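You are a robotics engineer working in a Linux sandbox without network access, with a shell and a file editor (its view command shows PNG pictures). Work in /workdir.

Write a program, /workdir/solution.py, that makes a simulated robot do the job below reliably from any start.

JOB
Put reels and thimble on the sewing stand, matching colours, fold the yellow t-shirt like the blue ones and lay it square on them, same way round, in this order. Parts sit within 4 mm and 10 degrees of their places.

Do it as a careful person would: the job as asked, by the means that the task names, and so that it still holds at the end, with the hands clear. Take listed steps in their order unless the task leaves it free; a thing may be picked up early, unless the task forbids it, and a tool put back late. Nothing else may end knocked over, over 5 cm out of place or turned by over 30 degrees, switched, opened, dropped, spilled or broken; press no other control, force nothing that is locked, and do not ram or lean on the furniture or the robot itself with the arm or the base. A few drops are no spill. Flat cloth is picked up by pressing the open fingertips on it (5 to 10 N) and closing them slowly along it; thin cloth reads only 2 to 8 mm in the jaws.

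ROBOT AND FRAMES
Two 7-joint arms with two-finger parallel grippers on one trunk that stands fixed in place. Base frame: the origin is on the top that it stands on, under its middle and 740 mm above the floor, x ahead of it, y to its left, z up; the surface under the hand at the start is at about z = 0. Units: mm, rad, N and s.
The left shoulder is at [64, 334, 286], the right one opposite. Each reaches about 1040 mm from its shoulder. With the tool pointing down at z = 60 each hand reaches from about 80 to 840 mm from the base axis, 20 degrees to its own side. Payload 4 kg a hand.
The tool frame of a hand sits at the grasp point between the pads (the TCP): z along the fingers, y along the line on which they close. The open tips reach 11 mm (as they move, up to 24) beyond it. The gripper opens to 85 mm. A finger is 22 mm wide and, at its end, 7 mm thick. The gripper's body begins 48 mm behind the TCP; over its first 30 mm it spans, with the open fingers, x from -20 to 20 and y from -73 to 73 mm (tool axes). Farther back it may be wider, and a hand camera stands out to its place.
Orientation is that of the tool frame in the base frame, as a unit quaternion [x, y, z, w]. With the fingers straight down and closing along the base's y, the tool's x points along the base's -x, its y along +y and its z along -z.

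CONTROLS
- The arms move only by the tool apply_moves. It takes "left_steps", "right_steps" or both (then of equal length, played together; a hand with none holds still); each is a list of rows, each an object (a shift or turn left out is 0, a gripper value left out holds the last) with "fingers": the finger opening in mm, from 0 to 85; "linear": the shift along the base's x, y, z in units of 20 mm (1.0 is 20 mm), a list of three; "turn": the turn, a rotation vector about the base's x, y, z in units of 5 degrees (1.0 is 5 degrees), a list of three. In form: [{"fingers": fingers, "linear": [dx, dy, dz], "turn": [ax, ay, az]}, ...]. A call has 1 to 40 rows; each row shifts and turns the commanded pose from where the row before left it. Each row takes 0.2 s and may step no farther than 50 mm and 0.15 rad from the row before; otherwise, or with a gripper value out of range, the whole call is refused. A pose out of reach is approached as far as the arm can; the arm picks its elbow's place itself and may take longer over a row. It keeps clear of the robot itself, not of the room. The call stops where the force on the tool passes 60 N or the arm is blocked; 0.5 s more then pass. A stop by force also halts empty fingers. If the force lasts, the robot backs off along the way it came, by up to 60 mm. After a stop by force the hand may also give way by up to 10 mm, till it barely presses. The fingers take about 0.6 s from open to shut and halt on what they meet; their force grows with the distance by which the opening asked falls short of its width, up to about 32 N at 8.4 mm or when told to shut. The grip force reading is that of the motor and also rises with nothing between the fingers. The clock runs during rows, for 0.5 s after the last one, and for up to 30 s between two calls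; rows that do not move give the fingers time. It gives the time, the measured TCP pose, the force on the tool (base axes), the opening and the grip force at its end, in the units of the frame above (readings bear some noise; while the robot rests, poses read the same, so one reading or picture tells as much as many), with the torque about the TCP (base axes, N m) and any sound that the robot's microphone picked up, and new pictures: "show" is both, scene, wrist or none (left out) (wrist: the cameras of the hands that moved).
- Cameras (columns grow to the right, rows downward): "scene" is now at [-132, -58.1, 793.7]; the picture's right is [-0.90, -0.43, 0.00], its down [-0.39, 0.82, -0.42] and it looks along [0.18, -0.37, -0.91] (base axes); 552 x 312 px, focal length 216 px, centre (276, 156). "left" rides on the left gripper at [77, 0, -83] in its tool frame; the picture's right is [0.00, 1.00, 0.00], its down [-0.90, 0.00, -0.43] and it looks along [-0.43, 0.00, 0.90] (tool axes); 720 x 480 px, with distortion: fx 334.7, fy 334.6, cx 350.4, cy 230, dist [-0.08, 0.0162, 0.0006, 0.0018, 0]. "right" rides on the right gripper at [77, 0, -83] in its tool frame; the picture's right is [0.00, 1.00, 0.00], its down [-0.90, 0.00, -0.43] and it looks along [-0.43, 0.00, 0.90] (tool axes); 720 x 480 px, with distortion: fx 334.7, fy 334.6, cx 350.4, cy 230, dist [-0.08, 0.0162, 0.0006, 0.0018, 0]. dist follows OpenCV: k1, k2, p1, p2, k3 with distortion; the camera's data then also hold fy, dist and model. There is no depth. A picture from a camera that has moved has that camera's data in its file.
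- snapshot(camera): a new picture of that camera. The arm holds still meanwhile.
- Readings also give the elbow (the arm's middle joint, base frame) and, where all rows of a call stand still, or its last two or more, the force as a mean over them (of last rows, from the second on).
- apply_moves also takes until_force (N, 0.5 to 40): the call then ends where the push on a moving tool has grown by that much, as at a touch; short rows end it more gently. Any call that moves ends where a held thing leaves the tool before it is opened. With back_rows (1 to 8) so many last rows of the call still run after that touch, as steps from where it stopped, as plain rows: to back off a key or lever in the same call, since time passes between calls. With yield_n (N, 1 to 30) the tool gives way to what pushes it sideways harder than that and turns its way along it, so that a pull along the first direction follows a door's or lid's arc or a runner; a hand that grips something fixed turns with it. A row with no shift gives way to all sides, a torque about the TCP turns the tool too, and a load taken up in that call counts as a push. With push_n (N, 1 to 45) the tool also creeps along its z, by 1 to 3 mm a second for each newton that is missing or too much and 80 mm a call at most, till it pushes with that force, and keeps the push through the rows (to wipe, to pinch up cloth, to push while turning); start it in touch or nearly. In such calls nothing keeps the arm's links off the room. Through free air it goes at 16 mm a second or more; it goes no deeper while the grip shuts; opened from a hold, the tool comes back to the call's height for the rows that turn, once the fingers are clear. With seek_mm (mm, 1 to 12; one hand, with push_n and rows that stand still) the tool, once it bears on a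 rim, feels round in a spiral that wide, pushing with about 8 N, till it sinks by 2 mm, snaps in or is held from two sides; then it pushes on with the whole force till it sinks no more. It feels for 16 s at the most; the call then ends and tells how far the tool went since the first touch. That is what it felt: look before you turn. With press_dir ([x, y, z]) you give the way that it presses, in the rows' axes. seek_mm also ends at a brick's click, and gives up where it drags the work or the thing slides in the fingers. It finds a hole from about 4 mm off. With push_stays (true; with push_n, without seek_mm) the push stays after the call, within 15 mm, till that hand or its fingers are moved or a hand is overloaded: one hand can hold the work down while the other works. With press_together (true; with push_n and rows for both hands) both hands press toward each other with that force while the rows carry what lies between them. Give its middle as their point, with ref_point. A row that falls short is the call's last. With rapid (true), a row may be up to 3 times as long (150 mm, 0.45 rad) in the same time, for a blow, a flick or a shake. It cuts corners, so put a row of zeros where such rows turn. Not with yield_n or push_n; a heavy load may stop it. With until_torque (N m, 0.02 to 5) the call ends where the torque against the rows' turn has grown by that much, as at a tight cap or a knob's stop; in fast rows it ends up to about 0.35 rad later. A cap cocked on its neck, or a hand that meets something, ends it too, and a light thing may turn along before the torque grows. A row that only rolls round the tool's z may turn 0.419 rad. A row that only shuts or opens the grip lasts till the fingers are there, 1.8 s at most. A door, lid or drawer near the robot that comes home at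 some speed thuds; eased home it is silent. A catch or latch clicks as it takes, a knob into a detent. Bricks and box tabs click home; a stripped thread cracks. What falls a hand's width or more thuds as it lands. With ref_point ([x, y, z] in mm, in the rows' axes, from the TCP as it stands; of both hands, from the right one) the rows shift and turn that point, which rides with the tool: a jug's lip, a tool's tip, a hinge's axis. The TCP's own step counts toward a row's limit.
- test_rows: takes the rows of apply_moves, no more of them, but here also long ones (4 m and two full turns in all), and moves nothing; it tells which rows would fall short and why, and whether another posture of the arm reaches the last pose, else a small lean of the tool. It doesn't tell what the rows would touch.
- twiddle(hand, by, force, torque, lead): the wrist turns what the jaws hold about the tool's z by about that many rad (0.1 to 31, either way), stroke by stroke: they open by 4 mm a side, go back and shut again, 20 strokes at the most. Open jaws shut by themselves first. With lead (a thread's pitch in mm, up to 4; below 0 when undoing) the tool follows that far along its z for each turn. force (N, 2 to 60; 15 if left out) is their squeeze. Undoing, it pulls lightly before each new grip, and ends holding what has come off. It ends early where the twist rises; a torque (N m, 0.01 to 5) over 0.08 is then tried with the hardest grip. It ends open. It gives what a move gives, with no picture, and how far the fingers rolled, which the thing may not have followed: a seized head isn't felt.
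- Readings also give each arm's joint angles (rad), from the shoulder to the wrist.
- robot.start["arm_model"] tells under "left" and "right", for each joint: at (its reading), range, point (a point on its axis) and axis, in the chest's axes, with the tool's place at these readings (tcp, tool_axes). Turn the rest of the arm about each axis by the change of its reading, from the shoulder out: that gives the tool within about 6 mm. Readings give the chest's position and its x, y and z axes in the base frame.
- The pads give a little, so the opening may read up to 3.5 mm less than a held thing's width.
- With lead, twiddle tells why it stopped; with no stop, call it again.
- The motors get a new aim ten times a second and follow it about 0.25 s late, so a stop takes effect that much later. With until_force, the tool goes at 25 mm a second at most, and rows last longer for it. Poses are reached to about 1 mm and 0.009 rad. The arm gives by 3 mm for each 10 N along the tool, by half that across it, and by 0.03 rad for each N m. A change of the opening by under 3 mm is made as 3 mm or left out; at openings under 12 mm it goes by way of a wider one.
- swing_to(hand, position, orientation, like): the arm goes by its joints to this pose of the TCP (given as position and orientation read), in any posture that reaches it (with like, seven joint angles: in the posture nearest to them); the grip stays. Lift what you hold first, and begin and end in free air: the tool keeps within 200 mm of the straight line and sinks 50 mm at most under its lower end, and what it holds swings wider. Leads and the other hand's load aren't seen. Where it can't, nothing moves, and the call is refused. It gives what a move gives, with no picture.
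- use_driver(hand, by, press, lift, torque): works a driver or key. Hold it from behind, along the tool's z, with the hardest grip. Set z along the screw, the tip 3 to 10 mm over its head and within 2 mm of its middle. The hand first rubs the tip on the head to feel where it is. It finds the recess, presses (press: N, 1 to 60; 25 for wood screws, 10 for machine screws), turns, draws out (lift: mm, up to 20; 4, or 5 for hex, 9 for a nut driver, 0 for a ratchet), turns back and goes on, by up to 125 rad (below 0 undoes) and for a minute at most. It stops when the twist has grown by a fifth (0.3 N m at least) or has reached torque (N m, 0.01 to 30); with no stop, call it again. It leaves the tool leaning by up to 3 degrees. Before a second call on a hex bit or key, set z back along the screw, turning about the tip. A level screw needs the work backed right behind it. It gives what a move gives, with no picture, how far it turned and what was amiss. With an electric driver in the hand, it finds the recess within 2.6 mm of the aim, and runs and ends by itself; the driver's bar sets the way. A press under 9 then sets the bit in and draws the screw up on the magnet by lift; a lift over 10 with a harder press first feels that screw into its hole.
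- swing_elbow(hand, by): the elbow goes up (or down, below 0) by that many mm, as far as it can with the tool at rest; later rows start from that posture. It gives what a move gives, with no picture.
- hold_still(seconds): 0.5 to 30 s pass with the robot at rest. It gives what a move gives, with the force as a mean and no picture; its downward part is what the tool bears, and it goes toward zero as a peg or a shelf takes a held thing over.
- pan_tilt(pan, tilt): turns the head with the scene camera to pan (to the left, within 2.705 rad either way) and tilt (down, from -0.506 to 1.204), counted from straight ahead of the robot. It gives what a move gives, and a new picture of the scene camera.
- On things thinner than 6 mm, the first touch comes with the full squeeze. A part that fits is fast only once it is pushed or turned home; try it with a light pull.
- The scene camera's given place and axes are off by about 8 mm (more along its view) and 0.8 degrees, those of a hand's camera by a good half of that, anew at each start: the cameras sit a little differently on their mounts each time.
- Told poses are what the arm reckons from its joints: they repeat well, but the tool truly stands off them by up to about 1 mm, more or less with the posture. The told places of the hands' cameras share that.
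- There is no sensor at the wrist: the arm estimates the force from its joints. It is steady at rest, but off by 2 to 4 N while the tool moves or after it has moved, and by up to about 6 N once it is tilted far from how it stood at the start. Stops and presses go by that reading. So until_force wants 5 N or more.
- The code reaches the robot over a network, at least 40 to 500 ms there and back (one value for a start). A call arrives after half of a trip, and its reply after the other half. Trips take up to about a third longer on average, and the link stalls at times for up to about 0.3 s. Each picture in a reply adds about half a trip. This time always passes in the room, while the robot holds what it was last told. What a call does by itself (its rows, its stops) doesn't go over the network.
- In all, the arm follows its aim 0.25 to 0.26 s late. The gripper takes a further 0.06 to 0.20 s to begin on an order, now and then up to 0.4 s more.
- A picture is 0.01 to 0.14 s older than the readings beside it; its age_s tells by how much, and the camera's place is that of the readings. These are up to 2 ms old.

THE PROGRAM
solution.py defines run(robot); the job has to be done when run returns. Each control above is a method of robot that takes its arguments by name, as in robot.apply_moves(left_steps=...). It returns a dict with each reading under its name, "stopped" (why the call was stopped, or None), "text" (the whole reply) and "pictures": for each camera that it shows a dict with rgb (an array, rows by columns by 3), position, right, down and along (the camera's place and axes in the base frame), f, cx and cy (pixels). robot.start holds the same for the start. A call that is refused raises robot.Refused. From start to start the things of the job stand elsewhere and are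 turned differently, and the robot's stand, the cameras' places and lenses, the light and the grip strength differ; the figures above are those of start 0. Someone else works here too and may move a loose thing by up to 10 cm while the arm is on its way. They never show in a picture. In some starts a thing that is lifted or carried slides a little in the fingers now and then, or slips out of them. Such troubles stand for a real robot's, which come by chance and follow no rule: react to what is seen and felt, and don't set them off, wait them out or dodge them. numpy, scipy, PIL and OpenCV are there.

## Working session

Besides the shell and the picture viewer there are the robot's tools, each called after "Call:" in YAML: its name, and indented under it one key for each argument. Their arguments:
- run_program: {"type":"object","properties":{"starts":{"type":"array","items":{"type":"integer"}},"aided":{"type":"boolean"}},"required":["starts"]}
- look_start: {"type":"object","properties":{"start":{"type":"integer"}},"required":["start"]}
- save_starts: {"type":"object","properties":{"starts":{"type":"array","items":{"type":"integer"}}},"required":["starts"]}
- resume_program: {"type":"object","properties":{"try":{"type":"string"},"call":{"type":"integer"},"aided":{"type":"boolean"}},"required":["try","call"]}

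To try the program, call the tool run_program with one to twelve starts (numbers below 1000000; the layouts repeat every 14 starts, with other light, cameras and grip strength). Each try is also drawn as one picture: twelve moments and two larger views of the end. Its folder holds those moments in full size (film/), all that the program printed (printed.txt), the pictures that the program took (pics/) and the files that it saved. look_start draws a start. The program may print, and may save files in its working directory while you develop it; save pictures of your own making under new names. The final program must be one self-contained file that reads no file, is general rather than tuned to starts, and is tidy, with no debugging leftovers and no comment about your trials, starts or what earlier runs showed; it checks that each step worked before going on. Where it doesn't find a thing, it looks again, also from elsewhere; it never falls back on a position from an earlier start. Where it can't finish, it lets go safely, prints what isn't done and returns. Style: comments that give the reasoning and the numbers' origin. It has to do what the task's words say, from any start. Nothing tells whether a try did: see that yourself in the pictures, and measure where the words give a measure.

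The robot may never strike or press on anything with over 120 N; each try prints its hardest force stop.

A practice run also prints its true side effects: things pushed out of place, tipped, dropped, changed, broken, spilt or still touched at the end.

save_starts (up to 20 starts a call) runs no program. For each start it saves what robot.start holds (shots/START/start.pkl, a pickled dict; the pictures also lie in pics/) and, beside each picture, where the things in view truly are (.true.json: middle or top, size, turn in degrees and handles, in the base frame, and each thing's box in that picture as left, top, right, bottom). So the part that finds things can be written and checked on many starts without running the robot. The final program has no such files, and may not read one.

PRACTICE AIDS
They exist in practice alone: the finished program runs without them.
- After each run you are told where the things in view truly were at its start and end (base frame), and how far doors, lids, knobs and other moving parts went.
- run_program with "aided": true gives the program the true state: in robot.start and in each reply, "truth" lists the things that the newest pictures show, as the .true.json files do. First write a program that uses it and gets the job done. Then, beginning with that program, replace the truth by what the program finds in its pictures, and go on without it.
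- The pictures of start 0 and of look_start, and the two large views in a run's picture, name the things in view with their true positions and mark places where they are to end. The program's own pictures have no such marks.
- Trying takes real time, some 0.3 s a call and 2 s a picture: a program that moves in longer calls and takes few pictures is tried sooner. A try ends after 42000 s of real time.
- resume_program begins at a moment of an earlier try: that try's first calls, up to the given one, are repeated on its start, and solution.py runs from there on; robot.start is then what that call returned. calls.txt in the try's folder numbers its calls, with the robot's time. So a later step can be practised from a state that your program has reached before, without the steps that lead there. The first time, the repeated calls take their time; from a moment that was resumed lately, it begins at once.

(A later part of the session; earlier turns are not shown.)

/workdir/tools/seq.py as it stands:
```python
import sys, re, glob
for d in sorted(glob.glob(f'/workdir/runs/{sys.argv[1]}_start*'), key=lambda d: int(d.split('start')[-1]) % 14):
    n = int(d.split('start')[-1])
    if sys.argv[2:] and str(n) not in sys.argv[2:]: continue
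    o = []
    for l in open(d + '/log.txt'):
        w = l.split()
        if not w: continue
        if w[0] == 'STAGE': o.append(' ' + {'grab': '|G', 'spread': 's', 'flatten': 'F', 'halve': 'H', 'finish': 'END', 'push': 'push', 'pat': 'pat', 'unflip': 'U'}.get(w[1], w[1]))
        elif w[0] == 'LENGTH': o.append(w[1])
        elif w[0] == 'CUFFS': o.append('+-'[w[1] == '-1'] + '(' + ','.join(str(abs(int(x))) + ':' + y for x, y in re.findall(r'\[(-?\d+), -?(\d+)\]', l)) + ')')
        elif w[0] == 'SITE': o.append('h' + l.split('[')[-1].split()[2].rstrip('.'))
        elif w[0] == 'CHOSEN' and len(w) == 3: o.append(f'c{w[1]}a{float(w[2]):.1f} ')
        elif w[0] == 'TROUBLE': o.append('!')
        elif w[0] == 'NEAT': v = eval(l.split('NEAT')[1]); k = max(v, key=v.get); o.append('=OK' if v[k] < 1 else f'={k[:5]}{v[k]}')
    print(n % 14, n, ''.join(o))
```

```bash
cd /workdir && python3 tools/seq.py 026 | cut -c1-400
```

```text
0 42  |G s522h25 F+(181:59,180:63) s507h25 s452h25 s449h25 s500h25 s! |G! |G s462h25 s461h25 F+(175:53,167:51) s548h25 s486h25 F-(180:63) s438h25 s522h25 H END=OK pat=OK push
1 57  |G s551h68 F-(184:60,179:63)c0.1a0.9 438h68 s558h68 F-(174:61,181:62)c0.1a1.2 416h25 H END=stick1.55 |G s498h25 s525h68 F+(187:65) s481h25 F-(178:72,163:47)c3.7a-0.8 ! F-(136:32) s490h25 s497h25 H F-(184:65,175:62) s502h25 |G s
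2 58 ! |G s452h25 H END=colla3.01 |G s478h25 s422h25 F-(160:97,194:62)c0.3a1.1 416h25 H END=OK pat pat=OK |G s504h25 s486h25 s437h25 F-(163:66) s487h25 F-(171:58) s534h25 s532h25 F-(174:62,180:49)c1.6a-0.5 415h25
3 45  |G s488h25 F-(197:66,191:68)c0.1a1.1 449h25 H END=OK pat=OK |G s507h25 H F-(185:60,149:19) s528h25 F-(182:37,177:64)c0.2a1.1 404h25 H END=stick1.81 |G! |G s521h25 s524h25 F-(190:69,200:60)c0.1a-0.2 439h25 H END=OK pat=OK push
4 60  |G s489h68 s493h68 F+(197:73,185:71)c3.8a-2.1 430h25 H END=size1.69 |G s490h68 s558h68 F-(178:61) s460h68 H END=OK pat=OK |G s535h68 F-(166:54,197:62)c0.2a1.1 409h25 s427h68 s541h68 F-(176:45,197:73)c0.1a1.1 
5 47 !! push |G s557h105 F-(193:48,140:41)c6.4a1.0 363h25 H END=size1.19 pat=size1.36 |G s342h105 s!!!!!!!!!!!!!!!!!!!!!!!!!!!!!!!!!!! push
6 188 ! |G s554h25 F-(216:71,197:68)c0.3a0.6 459h25 H s528h25 s444h25 F-(189:61) s545h25 F-(156:22) s272h25 s423h25 s471h25 s536h25 |G s549h25 F+(189:44,196:70) s468h25 s444h25 s510h25 F-(177:77,190:64)c0.2a0.7 424h25
7 49 !! |G s444h105 s521h25 F+(197:65,185:69) s498h25 F-(181:68,173:51)c1.5a-0.7 401h68 H END=stick1.2 |G! |G s519h25 F+(172:50,170:75)c0.7a-2.2 397h68 H END=size1.21 |G! |G s522h25 F-(198:56,178:57)c1.4a1.0 428h68
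8 78 ! |G s545h25 F+(182:58,179:39) s506h25 F-(164:46,186:52)c1.4a0.6 392h25 F-(168:57,150:44)c1.3a1.7 361h25 H END=OK pat=OK |G s!!!!!!!!!!!!!!!!!!!!!!!!!!!!!!!!!! push
9 65  |G s445h25 s557h25 F-(192:67,190:72)c0.3a-0.4 421h25 H END=OK pat=OK |G s531h25 s557h25 F-(178:58,167:70)c0.9a-0.5 460h25 H END=OK pat=OK |G s518h25 F+(209:54,204:62)c0.4a0.2 457h25 H END=OK pat=OK push
10 66 ! push! push |G s473h105 F-(175:55,159:46)c8a-0.6  s534h105 F-(182:61) s442h105 s487h105 s511h105 F-(179:60,188:37)c7.6a-0.8 433h25 H END=colla1.74 |G! |G s501h105 F-(190:42,195:65)c4.3a0.4 418h25 H END=size1.59 |G s405h105
11 67  |G s517h68 F+(168:37,179:58) s503h68 F+(138:57,188:46) s557h105 F-(177:40,184:57)c0.7a0.7 ! F-(173:27,175:55)c0.7a0.7 436h25 H F+(169:74,183:19)c1.1a0.3 537h68 s538h105 |G s533h68 F-(179:62,174:63)c2.1a-0.5 435h25 H s406h68 s550h105 F-(183:64,139:54)c7.2a-0.8 ! F! |G s383h68
```

```bash
cd /workdir && cat src/h_pair.py
```

```text
# ---------------------------------------------------------------- cloth in two hands

# Both hands, as the ends of a line: they are `half` mm to either side of (x, y, z) and face along
# `angle`, with the wrists leaning ahead by `lean` and the left hand `rise` mm above the middle.
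Line = namedtuple("Line", "x y z angle half lean rise", defaults=(0, 0))
LEVEL = (25, 1, 3)      # firmness that keeps both fingertips equally high
LOOSE = (1, 1, 3)


def ends(lines, hand):
    x, y, z, angle, half, _, rise = np.moveaxis(np.asarray(lines, float), -1, 0)
    return np.stack([x, y, z], -1) + SIDE[hand] * np.stack([-half * np.sin(angle), half * np.cos(angle), rise], -1)


def line_through(left, right):
    across = (left - right) / 2
    return Line(*(left + right) / 2, wrap(bearing(across) - np.pi / 2), norm(across[:2]), 0, across[2])


def laid_out(lines, poses):
    """Lines that are given in a shirt's frame, for the shirt at one pose or at many."""
    lines, poses = np.asarray(lines, float), np.asarray(poses, float)
    result = lines + np.zeros(poses.shape[:-1] + (1, 1))
    result[..., :3], result[..., 3] = placed(lines[:, :3], poses), wrap(lines[:, 3] + poses[..., 2:])
    return result


class Pair:
    """Pinches cloth and carries it in both hands."""

    def __init__(self, scene):
        self.body, self.table = scene.body, scene.table
        self.yaws = dict.fromkeys(HANDS, 0.0)   # where each hand's camera is, counted from the line's angle

    def line(self):
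        return line_through(*(self.body.position(h, BITE) for h in HANDS))

    def holds(self, hand):
        return 0.6 < self.body.opening(hand) < 22

    def keys(self, lines, yaws=None, opening=None):
        """Waypoints for carrying cloth or, with an opening, for pinching it."""
        ways = {h: [] for h in HANDS}
        for line in lines:
            # Aloft, hands that are one behind the other lean to their own sides, so that the forearms do not cross.
            ahead = unit(sum(unit(at(line) - at(arm.shoulder)) for arm in self.body.arm.values()))
            spread = max(85 - line[4] * toward(line[3]) @ ahead, 0) / 310 * np.clip(line[2] / 150 - 0.7, 0, 1)
            for h, yaw in (yaws or self.yaws).items():
                R = turn(ahead, -SIDE[h] * spread) @ turn(UP, line[3]) @ turn(Y, line[5]) @ leaning(yaw)
                ways[h].append(Key(ends(line, h), R, opening, LEVEL if opening else LOOSE, BITE, bool(opening)))
        return ways

    def sweep(self, first, last):
        """Lines from one to another, bowed out so that hands and hanging cloth pass in front of mast and feet."""
        def cramped(line):
            cloth = np.linspace(ends(line, "left"), ends(line, "right"), 7)
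            return (norm(cloth[:, None, :2] - np.array(self.body.room.fixed)[:, :2]).min() < 190
                    or any(norm(at(ends(line, h) - arm.shoulder)) < 300 for h, arm in self.body.arm.items()))

        first, last = vec(*first), vec(*last)
        count = int(max(abs(last[3] - first[3]) / 0.5, norm(last[:2] - first[:2]) / 110)) + 1
        lines = np.linspace(first, last, count + 1)[1:]
        for line in lines[:-1]:
            while cramped(line):
                line[0] += 10
        return list(lines)

    # ---- planning

    def awkward(self, lines):
        """A quick measure of how hard some lines are to reach, good enough to rank thousands of sites."""
        cost = (np.maximum(np.abs(lines[..., 1]) - 300, 0) / 130) ** 2  # far aside, the next stage is out of reach
        for hand, arm in self.body.arm.items():
            points = ends(lines, hand)
            near, far = norm(points[..., :2] - arm.shoulder[:2]), norm(points + 150 * UP - arm.shoulder)
            cost += (np.maximum(290 - near, 0) / 120) ** 4 + (np.maximum(far - 700, 0) / 230) ** 4
            cost += (np.maximum(80 - self.body.room.gap(points + 90 * UP), 0) / 30) ** 2
            cost += (np.maximum(35 - self.body.room.gap(points), 0) / 10) ** 2
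            cost += (np.maximum(130 - points[..., 0], 0) / 30) ** 2  # in front of mast and feet
            cost += 6 * sum(norm(points - p) < 50 for p in self.body.missed[hand])
        return cost.sum(-1)

    def sites(self, path, shape):
        """For each of a few directions, the best place at which to lay cloth along a path, as (cost, pose).
        The rows of `shape` give, for some y of the path's frame: the cloth's half width, by how much it may
        overlap other things, and which share of an overhang at the front edge is forgiven."""
        along, *columns = np.transpose(shape)
        across, ys = combinations(np.linspace(-1, 1, 9), np.linspace(along[0], along[-1], 6)).T
        halves, spares, droop = (np.interp(ys, along, column) for column in columns)
        cloth = np.stack([across * halves, ys, 0 * ys], 1)
        # Cloth may brush the pile, but sagging on its way down it must not sweep what could tip or be dragged along.
        down = np.linspace(path[0], path[-1], 5)
        swept = np.linspace(ends(down[:-1], "left"), ends(down[:-1], "right"), 5, axis=1)
        swept[..., 2] *= (0.7, 0.3, 0.15, 0.3, 0.7)
        floor, gap = Plan([], self.table.middle, 900, cell=10.0, z=10.0), self.body.room.gap
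        free = np.float32(np.minimum(gap(floor.points), self.table.inside(floor.points) + self.table.RIM))
        for angle in np.linspace(-0.7, 0.7, 7):
            poses = self.table.spots(15, [angle - path[-1].angle], margin=-10)
            poses = poses[poses[:, 0] > 100]
            points = placed(cloth, poses)
            points[..., 0] -= droop * np.maximum(points[..., 0] - self.table.edges[1, 0], 0)
            gaps = sample(free, floor.cells(points)) + spares
            costs = ((np.maximum(20 - gaps, 0) / 15) ** 2 + (np.maximum(80 - gaps, 0) / 200) ** 2).sum(1)
            costs += ((np.maximum(30 - gap(placed(swept, poses), "pile"), 0) / 12) ** 2).sum((1, 2))
            costs += self.awkward(laid_out([*path, 0.75 * down[-1] + 0.25 * down[-2]], poses))
            yield costs.min(), poses[costs.argmin()]

    def route(self, take, middle, start):
        """Lines that peel cloth up toward its middle and carry it, hanging, to where its laying starts."""
        take, start = Line(*take), Line(*start)
        x, y = (middle[:2] + take[:2]) / 2
        # With one hand behind the other, the near one would rise into the other's forearm: they turn aside.
        inward = abs(np.sin(take.angle)) * (np.clip(y, -200, 200) - y)
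        top = start._replace(x=max(x, take.x), y=y + inward, z=start.z + 25, angle=np.clip(take.angle, -1, 1))
        return [top._replace(x=x, y=y + inward / 2, z=take.z + 130), top, *self.sweep(top, start)]

    def plan(self, folds, middle, bound=np.inf, twist=np.pi / 2):
        """The easiest way to make one of some folds, each a line to pinch and lines to lay: (cost, yaws, *fold).
        The fingers close at the angle `twist` to the line."""
        options = []
        for take, lay in folds:
            for yaws in combinations(*[(twist, twist - np.pi)] * 2):
                yaws = dict(zip(HANDS, yaws))
                grips, keys = self.keys([take], yaws, 30), self.keys([*self.route(take, middle, lay[0]), *lay[1::2]], yaws)
                ways = {h: grips[h] + keys[h] for h in HANDS}
                options.append((self.body.effort(grips), ways, yaws, take, lay))
        best = (bound,)
        for _, ways, *fold in sorted(options, key=lambda option: option[0]):
            best = cheapest([best, (self.body.effort(ways, best[0]), *fold)])
        return best

    # ---- moving

    def pinch(self, grips, press=0.5, least=None):
        """Sets the open fingertips on cloth that lies at each key's height, and shuts them.  Their lowest corner
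        aims `press` mm under that height; the arm gives 1 mm to 3 N.  A hand may have a `least` width to catch."""
        body, hands = self.body, list(grips)
        for heights, deeper in (((110, 40), press), ((40,), press + 2)):
            body.move({h: [grips[h]._replace(p=grips[h].p + z * UP) for z in heights] for h in hands})
            rows = {}
            for h in hands:
                depth = body.position(h, TIP - deeper)[2] - 11 * abs(body.axes(h)[2, 0]) - grips[h].p[2]
                rises = [-0.4 * depth] * 2 + [-0.1 * depth] * 2 + [0.05] * 6 + [5] * 2
                rows[h] = [{"linear": [0, 0, float(rise) / 20], "fingers": grips[h].fingers * (k < 5)} for k, rise in enumerate(rises)]
            body.play(rows)
            hands = [h for h in hands if not self.holds(h) or body.opening(h) < (least or {}).get(h, 1.5)]
            if not hands:
                return
        if not all(self.holds(h) for h in grips):
            self.let_go(grips)
            raise Trouble("the fingers shut on nothing")

    def take(self, line, opening, **how):
        """Pinches with both hands at the ends of a line."""
        if min(self.body.room.gap(ends(line, h)) for h in HANDS) < 10:
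            raise Trouble("the shirt lies on something")
        here, grips = self.line(), {h: keys[0] for h, keys in self.keys([line], opening=opening).items()}
        way = self.sweep(here._replace(half=max(here.half, 150)), line._replace(z=line.z + 200, half=max(line.half, 150)))
        self.body.move({h: [key._replace(p=ends(over, h), firm=LOOSE) for over in way[len(way) // 2 - 1:]]
                        for h, key in grips.items()})
        self.pinch(grips, **how)

    def lay(self, route, lines):
        """Carries the cloth along a route and lays it down."""
        self.body.move(self.keys(route))
        PEEK('hang')
        self.body.move(self.keys(lines[1:]), step=28)
        PEEK('laid')
        self.let_go(HANDS)
        here = self.line()
        if abs(here.angle) > 0.8:
            # One behind the other, neither hand could leave by itself.
            way = self.sweep(here._replace(z=200, half=max(here.half, 120)), Line(max(here.x, 300), here.y, 300, 0, 150))
            self.body.move({h: [Key(ends(line, h), DOWN, None, LOOSE, BITE) for line in way[len(way) // 2 - 1:]] for h in HANDS})

    def let_go(self, hands, opening=30):
        self.body.grip(hands, opening)
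        self.body.shift({h: 30 * UP - 50 * self.body.axes(h)[:, 2] for h in hands}, step=28)
```

```bash
cd /workdir && cat src/i_shirt.py
```

```text
# ---------------------------------------------------------------- folding

PRM = dict(open=36, half=86, end=78, mid=30, hem=218, least=3.8, press=3.5, aim=(215, -30))


class Folding:
    """Spreads the yellow shirt, folds its hem under, and folds its sides under while laying it on the pile.

    Every stage is a pinch with both hands, a lift and a lay; what comes next is decided anew from pictures.
    """

    def __init__(self, scene):
        self.scene, self.body, self.pair = scene, scene.body, Pair(scene)
        self.brink = scene.table.edges[1, 0] + Table.RIM - 5   # where cloth begins to bend over the front edge
        self.spots, self.pile, self.home, self.lane = scene.cloth, None, None, None
        self.stale = 0      # grows with each stage and mishap since the shirt was last taken up as a heap

    # ---- looking

    def roughly(self, name):
        """Where the pile or the shirt is thought to be.  The note is used up: if it was wrong, the top is searched."""
        if name not in self.spots:
            self.scene.note_cloth(self.scene.survey())
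        self.body.room.things.pop("shirt", None)
        if name not in self.spots:
            raise Trouble(f"the {name} is not to be seen")
        return at(self.spots.pop(name))

    def view_pile(self, spot, kind):
        """The top shirt's outline, at the height where its rounded sides are widest.  The yellow
        one stands highest at its lower edge, so the camera goes nearly over that edge."""
        z, slant, sides = (PILE_HEIGHT + 14, 0.18, [self.pile[2] - np.pi / 2]) if kind == YELLOW else (PILE_HEIGHT - 4, 0, YAWS)
        return Patch([self.scene.look_at(at(spot, z), slant, 430, sides, (0.27, 0.27))], spot, kind, z)

    def find_pile(self, kind=BLUE):
        """Measures the pile's pose from the outline of its top shirt."""
        spot = self.roughly("pile")
        for _ in range(2):
            patch = self.view_pile(spot, kind)
            pose, score = patch.matches(lambda poses, slack: patch.fit(FOLDED, poses, slack), 14 if kind == YELLOW else 4)[0]
            log('   PILE', pose * (1, 1, 57.3), round(score, 2))
            if score > 0.3 and norm(at(patch.middle - spot)) < 50:
                return self.note_pile(pose)
            spot = patch.middle
        raise Trouble("the pile's outline is not clear")

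    def note_pile(self, pose):
        spots = placed(combinations((-62, 0, 62), (-25, -78, -132, -185), [0]), pose)
        self.pile, self.spots["pile"] = pose, spots.mean(0)
        self.body.room.things["pile"] = [(x, y, 38, PILE_HEIGHT + 3) for x, y, _ in spots]

    def look(self):
        for _ in range(3):
            spot = self.roughly("shirt")
            patch = Patch(self.scene.overlook(spot), spot, YELLOW, brink=self.brink)
            self.spots["shirt"] = patch.middle
            if norm(patch.middle - spot) < 70:
                break
        hanging = patch.rim[patch.rim[:, 0] > self.brink + 8]
        if len(hanging) > 40:
            outside = self.scene.look_at(vec(self.brink + Plan.BEND, hanging[:, 1].mean(), -40), 0.85, 330, [0])
            patch = Patch(patch.views + [outside], spot, YELLOW, brink=self.brink)
        return patch

    # ---- the pile

    def push(self, goal, kind):
        """Slides the pile till its middle is near a goal.  Two fingertips on the lower shirt's side keep it square."""
        body = self.body
        for _ in range(5):
            middle, axes = placed((0, -FOLD_LENGTH / 2, 0), self.pile), turn(UP, self.pile[2]).T[:2]
            ways = axes @ (goal - middle)
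            k = np.abs(ways).argmax()
            length, along = abs(ways[k]), np.sign(ways[k]) * axes[k]
            if length < 28:
                return
            # The fingers lean so that they stay clear of a shirt on top; their corners are 10 mm ahead then.
            touch = middle - ((FOLD_HALF, FOLD_LENGTH / 2)[k] + 12) * along
            keys = [Key(at(touch + d * along, z), leaning(bearing(along), 0.55), 85, (25, 2, 25), finger_reach(85), z > 20)
                    for d, z in ((-30, 130), (-30, 9), (length, 9), (length - 30, 9), (length - 30, 130))]
            body.room.things.pop("pile", None)
            cost, hand = min((sum(body.posture(h, key)[1] for key in keys), h) for h in HANDS)
            log('   PUSH', hand, round(length), along, [round(body.posture(hand, key)[1], 2) for key in keys])
            self.note_pile(self.pile)
            if cost > 2:
                return
            body.make_way(hand, keys)
            body.travel(hand, keys[0])
            del body.room.things["pile"]
            self.spots["pile"] = middle + length * along
            try:
                body.move({hand: keys[1:]}, step=14)
            finally:
                self.find_pile(kind)
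        raise Trouble("the pile does not slide as it should")

    def prepare(self):
        """Finds the pile.  One that lies beyond an arm's foot is out of the other arm's reach (88 cm, with the
        fingers leaning by 45 degrees at its far side), so for the time of the work it is slid to the front of that foot."""
        self.find_pile()
        if self.home is None:
            self.home = self.spots["pile"]
        near, far = sorted((at(arm.shoulder) for arm in self.body.arm.values()), key=lambda foot: norm(foot - self.home))
        if norm(far - self.home) > 880 or (abs(self.home[1]) > abs(near[1]) and self.home[0] < near[0] + 130):
            self.push(near + (190, 205 * np.sign(near[1]), 0), BLUE)
        self.find_lane()

    # ---- spreading

    def find_lane(self):
        """The middle of a strip of the top, along y, on which either hand can trail the shirt."""
        poses = self.scene.table.spots(20, margin=60)
        strip = placed(combinations((-90, 0, 90), np.linspace(-230, 230, 7), [30]), poses)
        gaps = np.minimum(self.body.room.gap(strip), self.scene.table.inside(strip))
        reach = self.pair.awkward(laid_out([Line(0, 0, 0, 0, 220), Line(0, 0, 0, 0, 0), Line(0, 0, 500, 0, -180)], poses))
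        self.lane = poses[np.argmin(reach + ((np.maximum(50 - gaps, 0) / 50) ** 2).sum(1))]

    def free(self, points):
        """Whether cloth can be pinched there: on the flat of the top, with room for the fingers."""
        gap = self.body.room.gap
        return (self.scene.table.inside(points) > -8) & (gap(points) > 28) & (gap(points + 90 * UP) > 50)

    def approach(self, spots, opening):
        """Brings a hand over the easiest of some (hand, spot); gives that hand and its grip."""
        body = self.body
        options = [(grip_cost(body, h, key) + 0.02 * norm(turn_between(body.axes(h), key.R)), h, key) for h, spot in spots
                   for key in [Key(spot, leaning(yaw), opening, LEVEL, BITE) for yaw in YAWS[::4]]]
        _, hand, key = cheapest(options)
        body.make_way(hand, [key])
        body.travel(hand, key._replace(p=at(key.p, 160)))
        return hand, key

    def grab(self, patch):
        """Takes the shirt anywhere, feeling for it, and from there by a corner."""
        body, spots = self.body, patch.inner(0)[::7]
        room = np.minimum(patch.depth(spots), 30) + 0.3 * np.minimum(body.room.gap(spots), 130)
        spot = spots[np.argmax(room - 0.02 * norm(spots - self.lane) + np.minimum(self.scene.table.inside(spots), 0))]
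        hand, key = self.approach([(h, at(spot, 50 if body.room.gap(spot) > 0 else 115)) for h in HANDS], 45)
        body.move({hand: key})
        body.shift({hand: -min(key.p[2], 75) * UP}, step=5, until_force=12)
        body.grip([hand], 0)
        if not self.pair.holds(hand):
            raise Trouble("the fingers shut on nothing")
        return self.trail(hand, 330)

    def trail(self, hand, length):
        """Lets the shirt hang from one hand and draws it along the lane; the other hand takes its far end."""
        body, other = self.body, OTHER[hand]

        def keys(*rows, ahead=0):
            return [Key(at(self.lane + ahead * X + SIDE[hand] * along * Y, z), DOWN, fingers, LOOSE, BITE) for along, z, fingers in rows]

        self.spots["shirt"] = self.lane
        if body.position(hand)[2] < 200 and norm(at(body.position(hand) - self.lane) * (3, 1, 0)) > 330:
            body.move({hand: Key(at(body.position(hand), 260), None, None, LOOSE)})  # or it would sweep over other things
        body.move({hand: keys((40, max(length - 170, 240), None)), other: keys((-200, 240, None), ahead=25)})
        reply = body.move({hand: keys((-200, length + 30, None), (40, length - 110, None), (270, 170, None)),
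                           other: keys((-450, 330, 85), (-300, 280, 85), (-120, 220, 85), ahead=50)}, show="wrist")
        points = Patch([self.scene.eyes.view(other, reply["pictures"][other])], self.lane, YELLOW).inner(0)
        away = norm(points - at(body.position(hand))) * ((points - body.position(hand))[:, 1] * SIDE[hand] < 0)
        end = at(points[away > away.max() - 8].mean(0))
        inward = unit(at(body.position(hand) - end))
        self.pair.pinch({other: Key(end + 5 * inward, leaning(bearing(inward) - SIDE[hand] * np.pi / 2), 30, LEVEL, BITE)})
        return other

    def aloft(self, half):
        return Line(*self.lane[:2], 355, 0, half)

    def stretch(self):
        """Pulls the hands apart till the cloth between them is taut; gives its length."""
        self.body.shift({h: SIDE[h] * max(280 - self.pair.line().half, 1) * Y for h in HANDS}, step=4, until_force=6)
        log('   LENGTH', round(2 * self.pair.line().half))
        return 2 * self.pair.line().half

    def spread(self, hand):
        """From one corner, takes the farthest other one too and lays the shirt down between them.  That is mostly
        its diagonal, which shows collar and sleeves, or the line from cuff to cuff."""
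        self.pair.yaws = dict.fromkeys(HANDS, 0.0)
        self.trail(hand, 500)
        self.body.move(self.pair.keys([self.aloft(self.pair.line().half - 5)]))
        self.stretch()
        self.draw_in(cuffs=False)

    def spread_from(self, spots):
        hand, key = self.approach(spots, 30)
        self.pair.pinch({hand: key})
        self.spread(hand)

    def draw_in(self, cuffs):
        """Lays the stretched shirt down toward the robot."""
        pair, options = self.pair, []
        # Where the top is narrow, a hem may hang over its edge; collar and sleeves must not, so the rest is heaped.
        for height in (25, 68) if cuffs else (25, 68, 105):
            way = ((-400, 385) if cuffs else (-370, 345), (-275, 237), (0, height), (0, min(height, 68)))
            path = [Line(0, y, z, -np.pi / 2, pair.line().half - 12) for y, z in way]
            sites = (pair.sites(path, [(-350, 160, 0, 0.9), (-200, 160, 0, 0.9), (-135, 160, -10, 0), (10, 235, 25, 0)]) if cuffs
                     else pair.sites(path, [(height - 310, 140, 15, 0), (-60, 240, 10, 0), (10, 250, 10, 0)]))
            options += [(cost + height / 20, laid_out(path, site)) for cost, site in sites]
        best = (np.inf, None)
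        for cost, lines in sorted(options, key=lambda option: option[0]):
            best = cheapest([best, (cost + self.body.effort(pair.keys(lines[:3]), best[0] - cost), lines)])
        lines = best[1]
        log('   SITE', vec(*[o[0] for o in options]), round(best[0], 1), lines[-2])
        self.spots["shirt"] = at(0.38 * lines[0] + 0.62 * lines[-1])
        pair.lay(pair.sweep(pair.line(), lines[0]), lines)

    def flatten(self, patch, pose, face):
        """Hung from its cuffs and drawn in, the shirt lies flat; front up, if its right cuff is in the right hand."""
        pair, fold = self.pair, None
        cuffs = {h: cuff for h in HANDS if (cuff := patch.cuff(pose, face * SIDE[h], self.free)) is not None}
        if not cuffs:
            raise Trouble("neither sleeve lies free")
        log('   CUFFS', face, {h: np.int_(seen_from(p, pose))[:2].tolist() for h, p in cuffs.items()})
        take = line_through(*cuffs.values()) if len(cuffs) == 2 else None
        if take and take.half > 145 and abs(take.angle) < 2.2:
            cost, *fold = pair.plan([(vec(*take), np.array([self.aloft(take.half - 5)]))], patch.middle, 6 + 2 * self.stale, twist=0)
            log('   CHOSEN', round(cost, 1), round(take.angle, 2))
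        if not fold:
            # The arms would have to cross.  Hung from one cuff, though, the shirt offers the other hand its other side.
            return self.spread_from(cuffs.items())
        pair.yaws = fold[0]
        pair.take(take, 30)
        self.body.move(pair.keys(pair.route(take, patch.middle, fold[2][0])))
        return self.draw_in(cuffs=True) if self.stretch() > 320 else self.spread("left")

    # ---- folding

    def fold(self, middle, yaws, take, lines, **how):
        self.pair.yaws = yaws
        self.pair.take(Line(*take), **how)
        self.spots["shirt"] = at(0.33 * lines[0] + 0.67 * lines[-1])
        self.pair.lay(self.pair.route(take, middle, lines[0]), lines)

    def halve(self, pose, corners):
        """Lifts the flat shirt across its middle and lays it down with the hem half under the collar half."""
        order, hem = 1 if np.sin(pose[2]) < 0 else -1, PRM['hem']
        take = laid_out([line_through(*(corners + hem * Y)[::order])], pose)[0]
        path = [Line(0, y, z, order * np.pi / 2, take[4] - 2) for y, z in ((hem + 44, hem + 14), (hem - 25, hem - 40), (0, 22))]
        middle, best = placed((0, hem, 0), pose), (np.inf,)
        shape = [(-12, 160, 20, 0), (60, 215, 10, 0), (180, 175, 0, 0), (hem, 100, 0, 0)]
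        for cost, site in sorted(self.pair.sites(path, shape), key=lambda option: option[0]):
            lines = laid_out(path, site)
            if abs(site[1]) < 160:
                # Wrists keep 30 cm from their shoulders; between the arms' feet they meet unless they lean ahead.
                lines[:, 5] = np.clip(1.1 - lines[:, 0] / 300, 0, 0.85)
            effort, *fold = self.pair.plan([(take, lines)], middle, best[0] - cost)
            if fold:
                neck = vec(*placed((0, FOLD_LENGTH, 0), site)[:2], site[2])
                after = self.plan_sides(neck, lambda x: -FOLD_LENGTH, best[0] - cost - effort)[0]
                best = cheapest([best, (cost + effort + after, fold)])
                log('   OPTION', site * (1, 1, 57.3), vec(cost, effort, after))
        log('   CHOSEN', round(best[0], 1), vec(*best[1][0].values()), best[1][2][-1][[0, 1, 3]])
        self.fold(middle, *best[1], opening=PRM['mid'])

    def plan_sides(self, pose, bottom_at, bound=np.inf):
        """A plan to lift the halved shirt along the line of one side fold and lay it on the pile, both sides under."""
        half, folds = PRM['half'], []
        way = [(150, 360), (90, 272), (-28, 258), (-97, 187), (-40, 135), (20, 78), (60, 52), (PRM['end'], 22)]
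        for side, order in combinations((1, -1), (1, -1)):
            bottom = bottom_at(side * half)
            target = vec(*placed((0, -(bottom + FOLD_LENGTH) / 2 + 5, 0), self.pile)[:2], self.pile[2])

            def line(x, z):
                return line_through(*[vec(side * x, y, z) for y in (min(-34, 383 + 2 * bottom), bottom + 16)][::int(order)])

            lines = laid_out([line(x, PILE_HEIGHT + z) for x, z in way], target)
            lines[:-1, 4] -= 2
            folds.append((laid_out([line(half, 0)], pose)[0], lines))
        return self.pair.plan(folds, placed((0, -110, 0), pose), bound)

    def finish(self, patch, pose):
        cost, *fold = self.plan_sides(pose, lambda x: patch.span(pose, [x])[1][0])
        log('   CHOSEN', round(cost, 1), vec(*fold[0].values()), fold[1][[0, 1, 3]], fold[2][-1][[0, 1, 3]])
        # The hand at the shoulder has to catch the hem under it too; two layers read up to 3.6 mm, four more.
        shoulder = min(HANDS, key=lambda h: norm(ends(fold[1], h) - at(pose)))
        self.fold(placed((0, -110, 0), pose), *fold, opening=PRM['open'], press=PRM['press'], least={shoulder: PRM['least']})

    def pat(self):
        """Presses the springy side folds flat with the open fingertips."""
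        body, spots = self.body, placed(combinations((-66, 66), (-150, -60), [PILE_HEIGHT + 63]), self.pile)
        options = [[Key(spot, leaning(self.pile[2] + yaw), 60, LEVEL, finger_reach(60)) for spot in spots] for yaw in (0, np.pi)]
        _, hand, keys = cheapest((sum(grip_cost(body, h, key) for key in keys), h, keys) for h in HANDS for keys in options)
        body.make_way(hand, keys)
        body.travel(hand, keys[0]._replace(p=keys[0].p + 50 * UP))
        for key in keys:
            body.move({hand: key})
            body.shift({hand: -66 * UP}, step=5, until_force=12)
            body.shift({hand: (key.p - body.position(hand, key.reach))[2] * UP}, step=22)

    # ---- the whole

    def neat(self, leeway):
        """Whether the shirt lies on the pile as asked."""
        patch = self.body.persist(lambda: self.view_pile(placed((0, -FOLD_LENGTH / 2, 0), self.pile), YELLOW))
        self.spots["shirt"], flaws = patch.middle, patch.flaws(self.pile)
        log('   NEAT', {k: round(float(v), 2) for k, v in flaws.items()})
        return max(flaws.values()) < 1 + leeway

    def advance(self):
        """Takes the shirt one stage on from how it lies; tells whether it is done."""
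        if self.lane is None:
            self.prepare()
        patch = self.look()
        self.stale += 1
        if self.stale > 9 or patch.area < 55000:    # a heap; the halved shirt covers 75000 square mm
            self.stale = 0
            self.spread(self.grab(patch))
            return False
        if (pose := patch.halved()) is not None:
            self.find_pile()
            self.finish(patch, pose)
            self.stale = 9
            if not self.neat(0.2):
                return False
            self.body.persist(self.pat)
            return self.neat(0.05)
        pose, face = patch.collar()
        if face >= 0 and (waist := patch.waist()):
            self.halve(*waist)
        elif face:
            self.flatten(patch, pose, face)
        else:
            self.spread_from([(h, patch.sleeve(self.free)) for h in HANDS])
        return False

    def put_down(self):
        """Lowers the shirt, if it hangs, onto the lane and lets go.  Only one hand keeps it, so it cannot be torn."""
        body = self.body
        keeps = sorted((h for h in HANDS if self.pair.holds(h) and body.position(h)[2] > 80), key=lambda h: h in body.jammed)[:1]
        with suppress(Trouble):
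            body.grip([h for h in HANDS if h not in keeps], 30)
            if keeps:
                self.spots["shirt"] = self.lane
                body.persist(lambda: body.move({h: [Key(at(self.lane + SIDE[h] * 120 * Y, z), DOWN, None, LOOSE)
                                                    for z in (300, 70 if h in keeps else 300)] for h in HANDS}))
        with suppress(Trouble):
            self.pair.let_go(HANDS)

    def run(self):
        """Tells whether the shirt ends folded on the pile."""
        done = False
        for _ in range(40):
            try:
                self.body.unjam()
                if done := self.advance():
                    break
            except Trouble as trouble:
                log('   TROUBLE', trouble)
                self.stale += 2
                self.put_down()
        if self.home is not None:
            self.body.persist(lambda: self.push(self.home, YELLOW if done else BLUE))
        return done
```

```bash
cd /workdir && cat src/g_outline.py
```

```text
# ---------------------------------------------------------------- seeing the shirts

# A shirt's frame has its origin at the back of the neck, x across and y toward the collar.
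# All sizes are measured in pictures.  Outlines run clockwise.
SHIRT_LENGTH, SHIRT_HALF = 405.0, 158.0     # from the neck to the hem, and to the side
FOLD_LENGTH, FOLD_HALF = 201.0, 89.0        # the same for a folded blue shirt


def mirrored(*half):
    """An outline from the points on its side of positive x."""
    half = np.array([at(p) for p in half])
    return np.vstack([half[::-1] * (-1, 1, 1), half])


COLLAR = mirrored((0.5, 1), (30, 4), (52, 11), (62, 2), (FOLD_HALF, -10))
FOLDED = np.vstack([COLLAR, -mirrored((FOLD_HALF, FOLD_LENGTH), (FOLD_HALF, 25))])
SLEEVE = np.array([at(p) for p in ((FOLD_HALF, -10), (150, -37), (252, -96), (202, -176), (165, -169), (167, -240))])


class Patch:
    """The largest piece of cloth of one colour, as it looks from above."""

    def __init__(self, views, middle, kind, z=4.0, brink=np.inf):
        self.views, self.plan = views, Plan(views, middle, 400, z=z, brink=brink)
        mask = self.plan.patch(self.plan.kinds & kind > 0)
        self.area = mask.sum() * self.plan.cell ** 2
        if self.area < 4000:
            raise Trouble("a shirt is not to be seen")
        cells = np.where(mask, ndimage.distance_transform_edt(mask) - 0.5, 0.5 - ndimage.distance_transform_edt(~mask))
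        self.depths = np.float32(cells * self.plan.cell)
        self.rim = self.plan.contour(mask)
        self.middle = (self.rim.min(0) + self.rim.max(0)) / 2

    def depth(self, points):
        """How far inside the outline points are."""
        return sample(self.depths, self.plan.cells(points))

    def inner(self, depth):
        return self.plan.points[self.depths > depth]

    def fit(self, corners, poses, slack):
        """Which share of an edge lies within about `slack` mm of the outline, and runs along it."""
        points, along = outline(corners, 7, closed=False)
        inner, outer = (self.depth(placed(points + d * np.cross(along, UP), poses)) for d in (3, -3))
        return (np.exp(-((inner + outer) / 2 / slack) ** 2) * np.clip((inner - outer) / 6, 0, 1) ** 2).mean(-1)

    def matches(self, score, slack, yaws=(0, 2 * np.pi)):
        """The frames, with their origins on the outline, that score best, and their scores; the best comes first."""
        poses = np.array([(*p[:2], yaw) for p in self.rim[::len(self.rim) // 300 + 1] for yaw in np.arange(*yaws, 0.08)])
        seeds = peaks(poses, score(poses, 1.8 * slack), -1, 25)[:6]
        return sorted((climb(lambda trials: score(trials, slack), seed, (7, 7, 0.08)) for seed in seeds), key=lambda fit: -fit[1])

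    def collar(self, yaws=(0, 2 * np.pi)):
        """The shirt's frame, and the face that shows there: 1 is the front, -1 the back, 0 no collar."""
        def score(poses, slack):
            # The collar's ends stand out like two horns, which chance edges lack.
            horns = (self.depth(placed(mirrored((51, 5)), poses)).min(-1)
                     - self.depth(placed(mirrored((15, 5), (69, 5)), poses)).max(-1))
            sleeves = [[self.fit((edge * (side, 1, 1))[::side], poses, 2.2 * slack)
                        for edge in (SLEEVE[:3], SLEEVE[2:4], SLEEVE[3:])] for side in (1, -1)]
            return self.fit(COLLAR, poses, slack) + 0.05 * np.clip(horns, -2, 6) + np.cbrt(np.prod(sleeves, 1)).max(0)

        fits = self.matches(score, 4, yaws)
        lines = [self.neckline(pose)[0] if value > 0.55 else 0 for pose, value in fits]
        log('   COLLAR', *[f'{p * (1, 1, 57.3)} {v:.2f} {n:.3f};' for (p, v), n in zip(fits, lines) if v > 0.55 or v == fits[0][1]])
        if max(lines) > 0.025:
            return fits[np.argmax(lines)][0], 1
        # Chance edges score up to 0.86.
        return fits[0][0], int(fits[0][1] > 0.87) * (1 if lines[0] > 0.009 else -1)

    def neckline(self, pose, play=6):
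        """How dark the best U-shaped line under the neck is (0.04 on a smooth front, 0.004 at most on the back),
        and the x of its middle, which is looked for within `play` mm."""
        points = placed(np.dstack([*np.meshgrid(np.arange(-100, 101), np.arange(20, -91, -1)), np.full((111, 201), self.plan.z)]), pose)
        view, = nearest_views(self.views, points.mean((0, 1)))
        light = cv2.GaussianBlur(sample(view.colour, view.project(points))[..., 2], (0, 0), 1.0)
        sag, skew, half, power = combinations(np.arange(42, 68, 1.5), np.arange(-12, 13, 3), (57, 61, 65), (2.2, 2.7, 3.3)).T[..., None]
        t = np.linspace(-0.88, 0.88, 45)
        curves = np.stack([100 + t * half + skew * (1 - t * t), 20 + sag * (1 - np.abs(t) ** power)], -1)
        across = unit(np.gradient(curves, axis=1))[..., ::-1] * (-4, 4)

        def darkness(lines):
            valley = np.minimum(sample(light, lines + across), sample(light, lines - across)) - sample(light, lines)
            return np.clip(valley, -0.06, 0.06).mean(1).max()

        return max((darkness(curves + (x, 0)), x) for x in np.arange(-play, play + 1, 1.5))

    def span(self, pose, xs):
        """The y of the upper and of the lower edge at each x of a shirt's frame."""
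        ys = np.arange(450.0, -450, -1)
        inside = self.depth(placed(combinations(xs, ys, [0]).reshape(len(xs), -1, 3), pose)) > 0
        return ys[inside.argmax(1)], ys[-1 - inside[:, ::-1].argmax(1)]

    def cuff(self, pose, side, free):
        """The free point next to a sleeve's upper corner, or None if there is none beyond the shoulder."""
        points = self.inner(8)
        points = points[(self.depth(points) < 11) & free(points)]
        x, y, _ = seen_from(points, pose).T
        ways = np.where((side * x > 135) & (y > -190), np.hypot(side * x - PRM['aim'][0], y - PRM['aim'][1]), np.inf)
        return at(points[ways.argmin()]) if np.isfinite(ways).any() else None

    def sleeve(self, free):
        """A guess at a sleeve.  Laid down by its diagonal, the shirt runs to a point at the hem, while at
        the other end a sleeve sticks out away from the robot."""
        rim, points = self.rim[::4], self.inner(8)
        first, last = rim[list(np.unravel_index(norm(rim[:, None] - rim).argmax(), (len(rim),) * 2))]
        along = (points - (first + last) / 2) @ unit(last - first)
        along *= np.sign(along[np.abs(along) > norm(last - first) / 2 - 110].sum() + 1e-9)
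        return at(points[np.argmax(along + 0.8 * points[:, 0] + 1000 * free(points))])

    def far_end(self, length):
        """The frame of the body's end that faces away from the robot, from so much of both sides, and its score."""
        edge = -mirrored((SHIRT_HALF, 0), (SHIRT_HALF, -length))
        return self.matches(lambda *trial: np.cbrt(np.prod([self.fit(edge[k:k + 2], *trial) for k in range(3)], 0)), 9, (0.7, 2.5))[0]

    def waist(self):
        """If the body lies flat: the hem's frame, and in it the hem's two ends, set 20 mm in."""
        pose, value = self.far_end(180)
        log('   HEM', pose * (1, 1, 57.3), round(value, 2), self.area)
        if value < 0.55 or self.depth(placed(combinations((-115, 0, 115), (25, 120, 215, 302), [0]), pose)).min() < 0:
            return None
        spots = []
        for side in (-1, 1):
            hem, edge = self.depth(placed([[(side * 130, 12, 0)] * 5, [(side * 140, y, 0) for y in range(150, 200, 10)]], pose))
            spots.append((side * (140 + np.median(edge) - 20), 12 - hem[0], 0))
        return pose, np.array(spots)

    def halved(self):
        """The shirt's frame, if it lies front up with a straight fold at the right length from the neck."""
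        xs, (pose, value) = np.arange(-120, 121, 10), self.far_end(30)
        slope, offset = np.polyfit(xs, self.span(pose, xs)[1], 1)
        pose = vec(*placed((0, offset, 0), pose)[:2], pose[2] + slope)
        tops, fold = self.span(pose, xs)
        length = tops[np.abs(xs) < 25].min()
        if np.abs(fold).max() > 10 or not 190 < length < 223:
            log('   HALVED', round(value, 2), length, np.abs(fold).max())
            return None
        # The hem may peep out a little beyond the neck.
        darkness, x = max(self.neckline(vec(*placed((0, length - peep, 0), pose)[:2], pose[2]), 24) for peep in (0, 8))
        log('   HALVED', round(value, 2), length, np.abs(fold).max(), round(darkness, 3), x)
        return vec(*placed((x, length, 0), pose)[:2], pose[2]) if darkness * value > 0.019 else None

    def flaws(self, pile):
        """By how much the outline misses each rule for a neat fold on the pile, as a share of what is allowed."""
        rim = seen_from(self.rim, pile)[:, :2]
        off = rim - rim.mean(0)
        edges = np.array([[np.median(rim[sign * off[:, k] > np.abs(off[:, 1 - k]), k]) for k in (0, 1)] for sign in (-1, 1)])
        errors = edges - ((-FOLD_HALF, -FOLD_LENGTH), (FOLD_HALF, 2))
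        necks = placed(combinations([edges[:, 0].mean()], edges[1, 1] + (-16, -8, 0), [0]), pile)
        lines = [self.neckline(vec(*neck[:2], pile[2]), 15)[0] for neck in necks]
        log('   EDGES', errors.ravel(), np.abs(edges - (rim.min(0), rim.max(0))).ravel(), np.array(lines) * 1000)
        # The job allows 25 mm and, for what sticks out, 15 mm; a fifth is kept for the error of measuring.
        return {"edges": np.abs(errors).max() / 20, "size": np.abs(errors[1] - errors[0] - 5).max() / 16,
                "sticking out": np.abs(edges - (rim.min(0), rim.max(0) - (0, 10))).max() / 12,
                "corners": (1 - self.area / np.prod(edges[1] - edges[0])) / 0.07, "collar": 0.018 / max(*lines, 1e-3),
                "pile moved": np.count_nonzero(self.plan.kinds[self.depths < -12] == BLUE) * self.plan.cell ** 2 / 2800}
```

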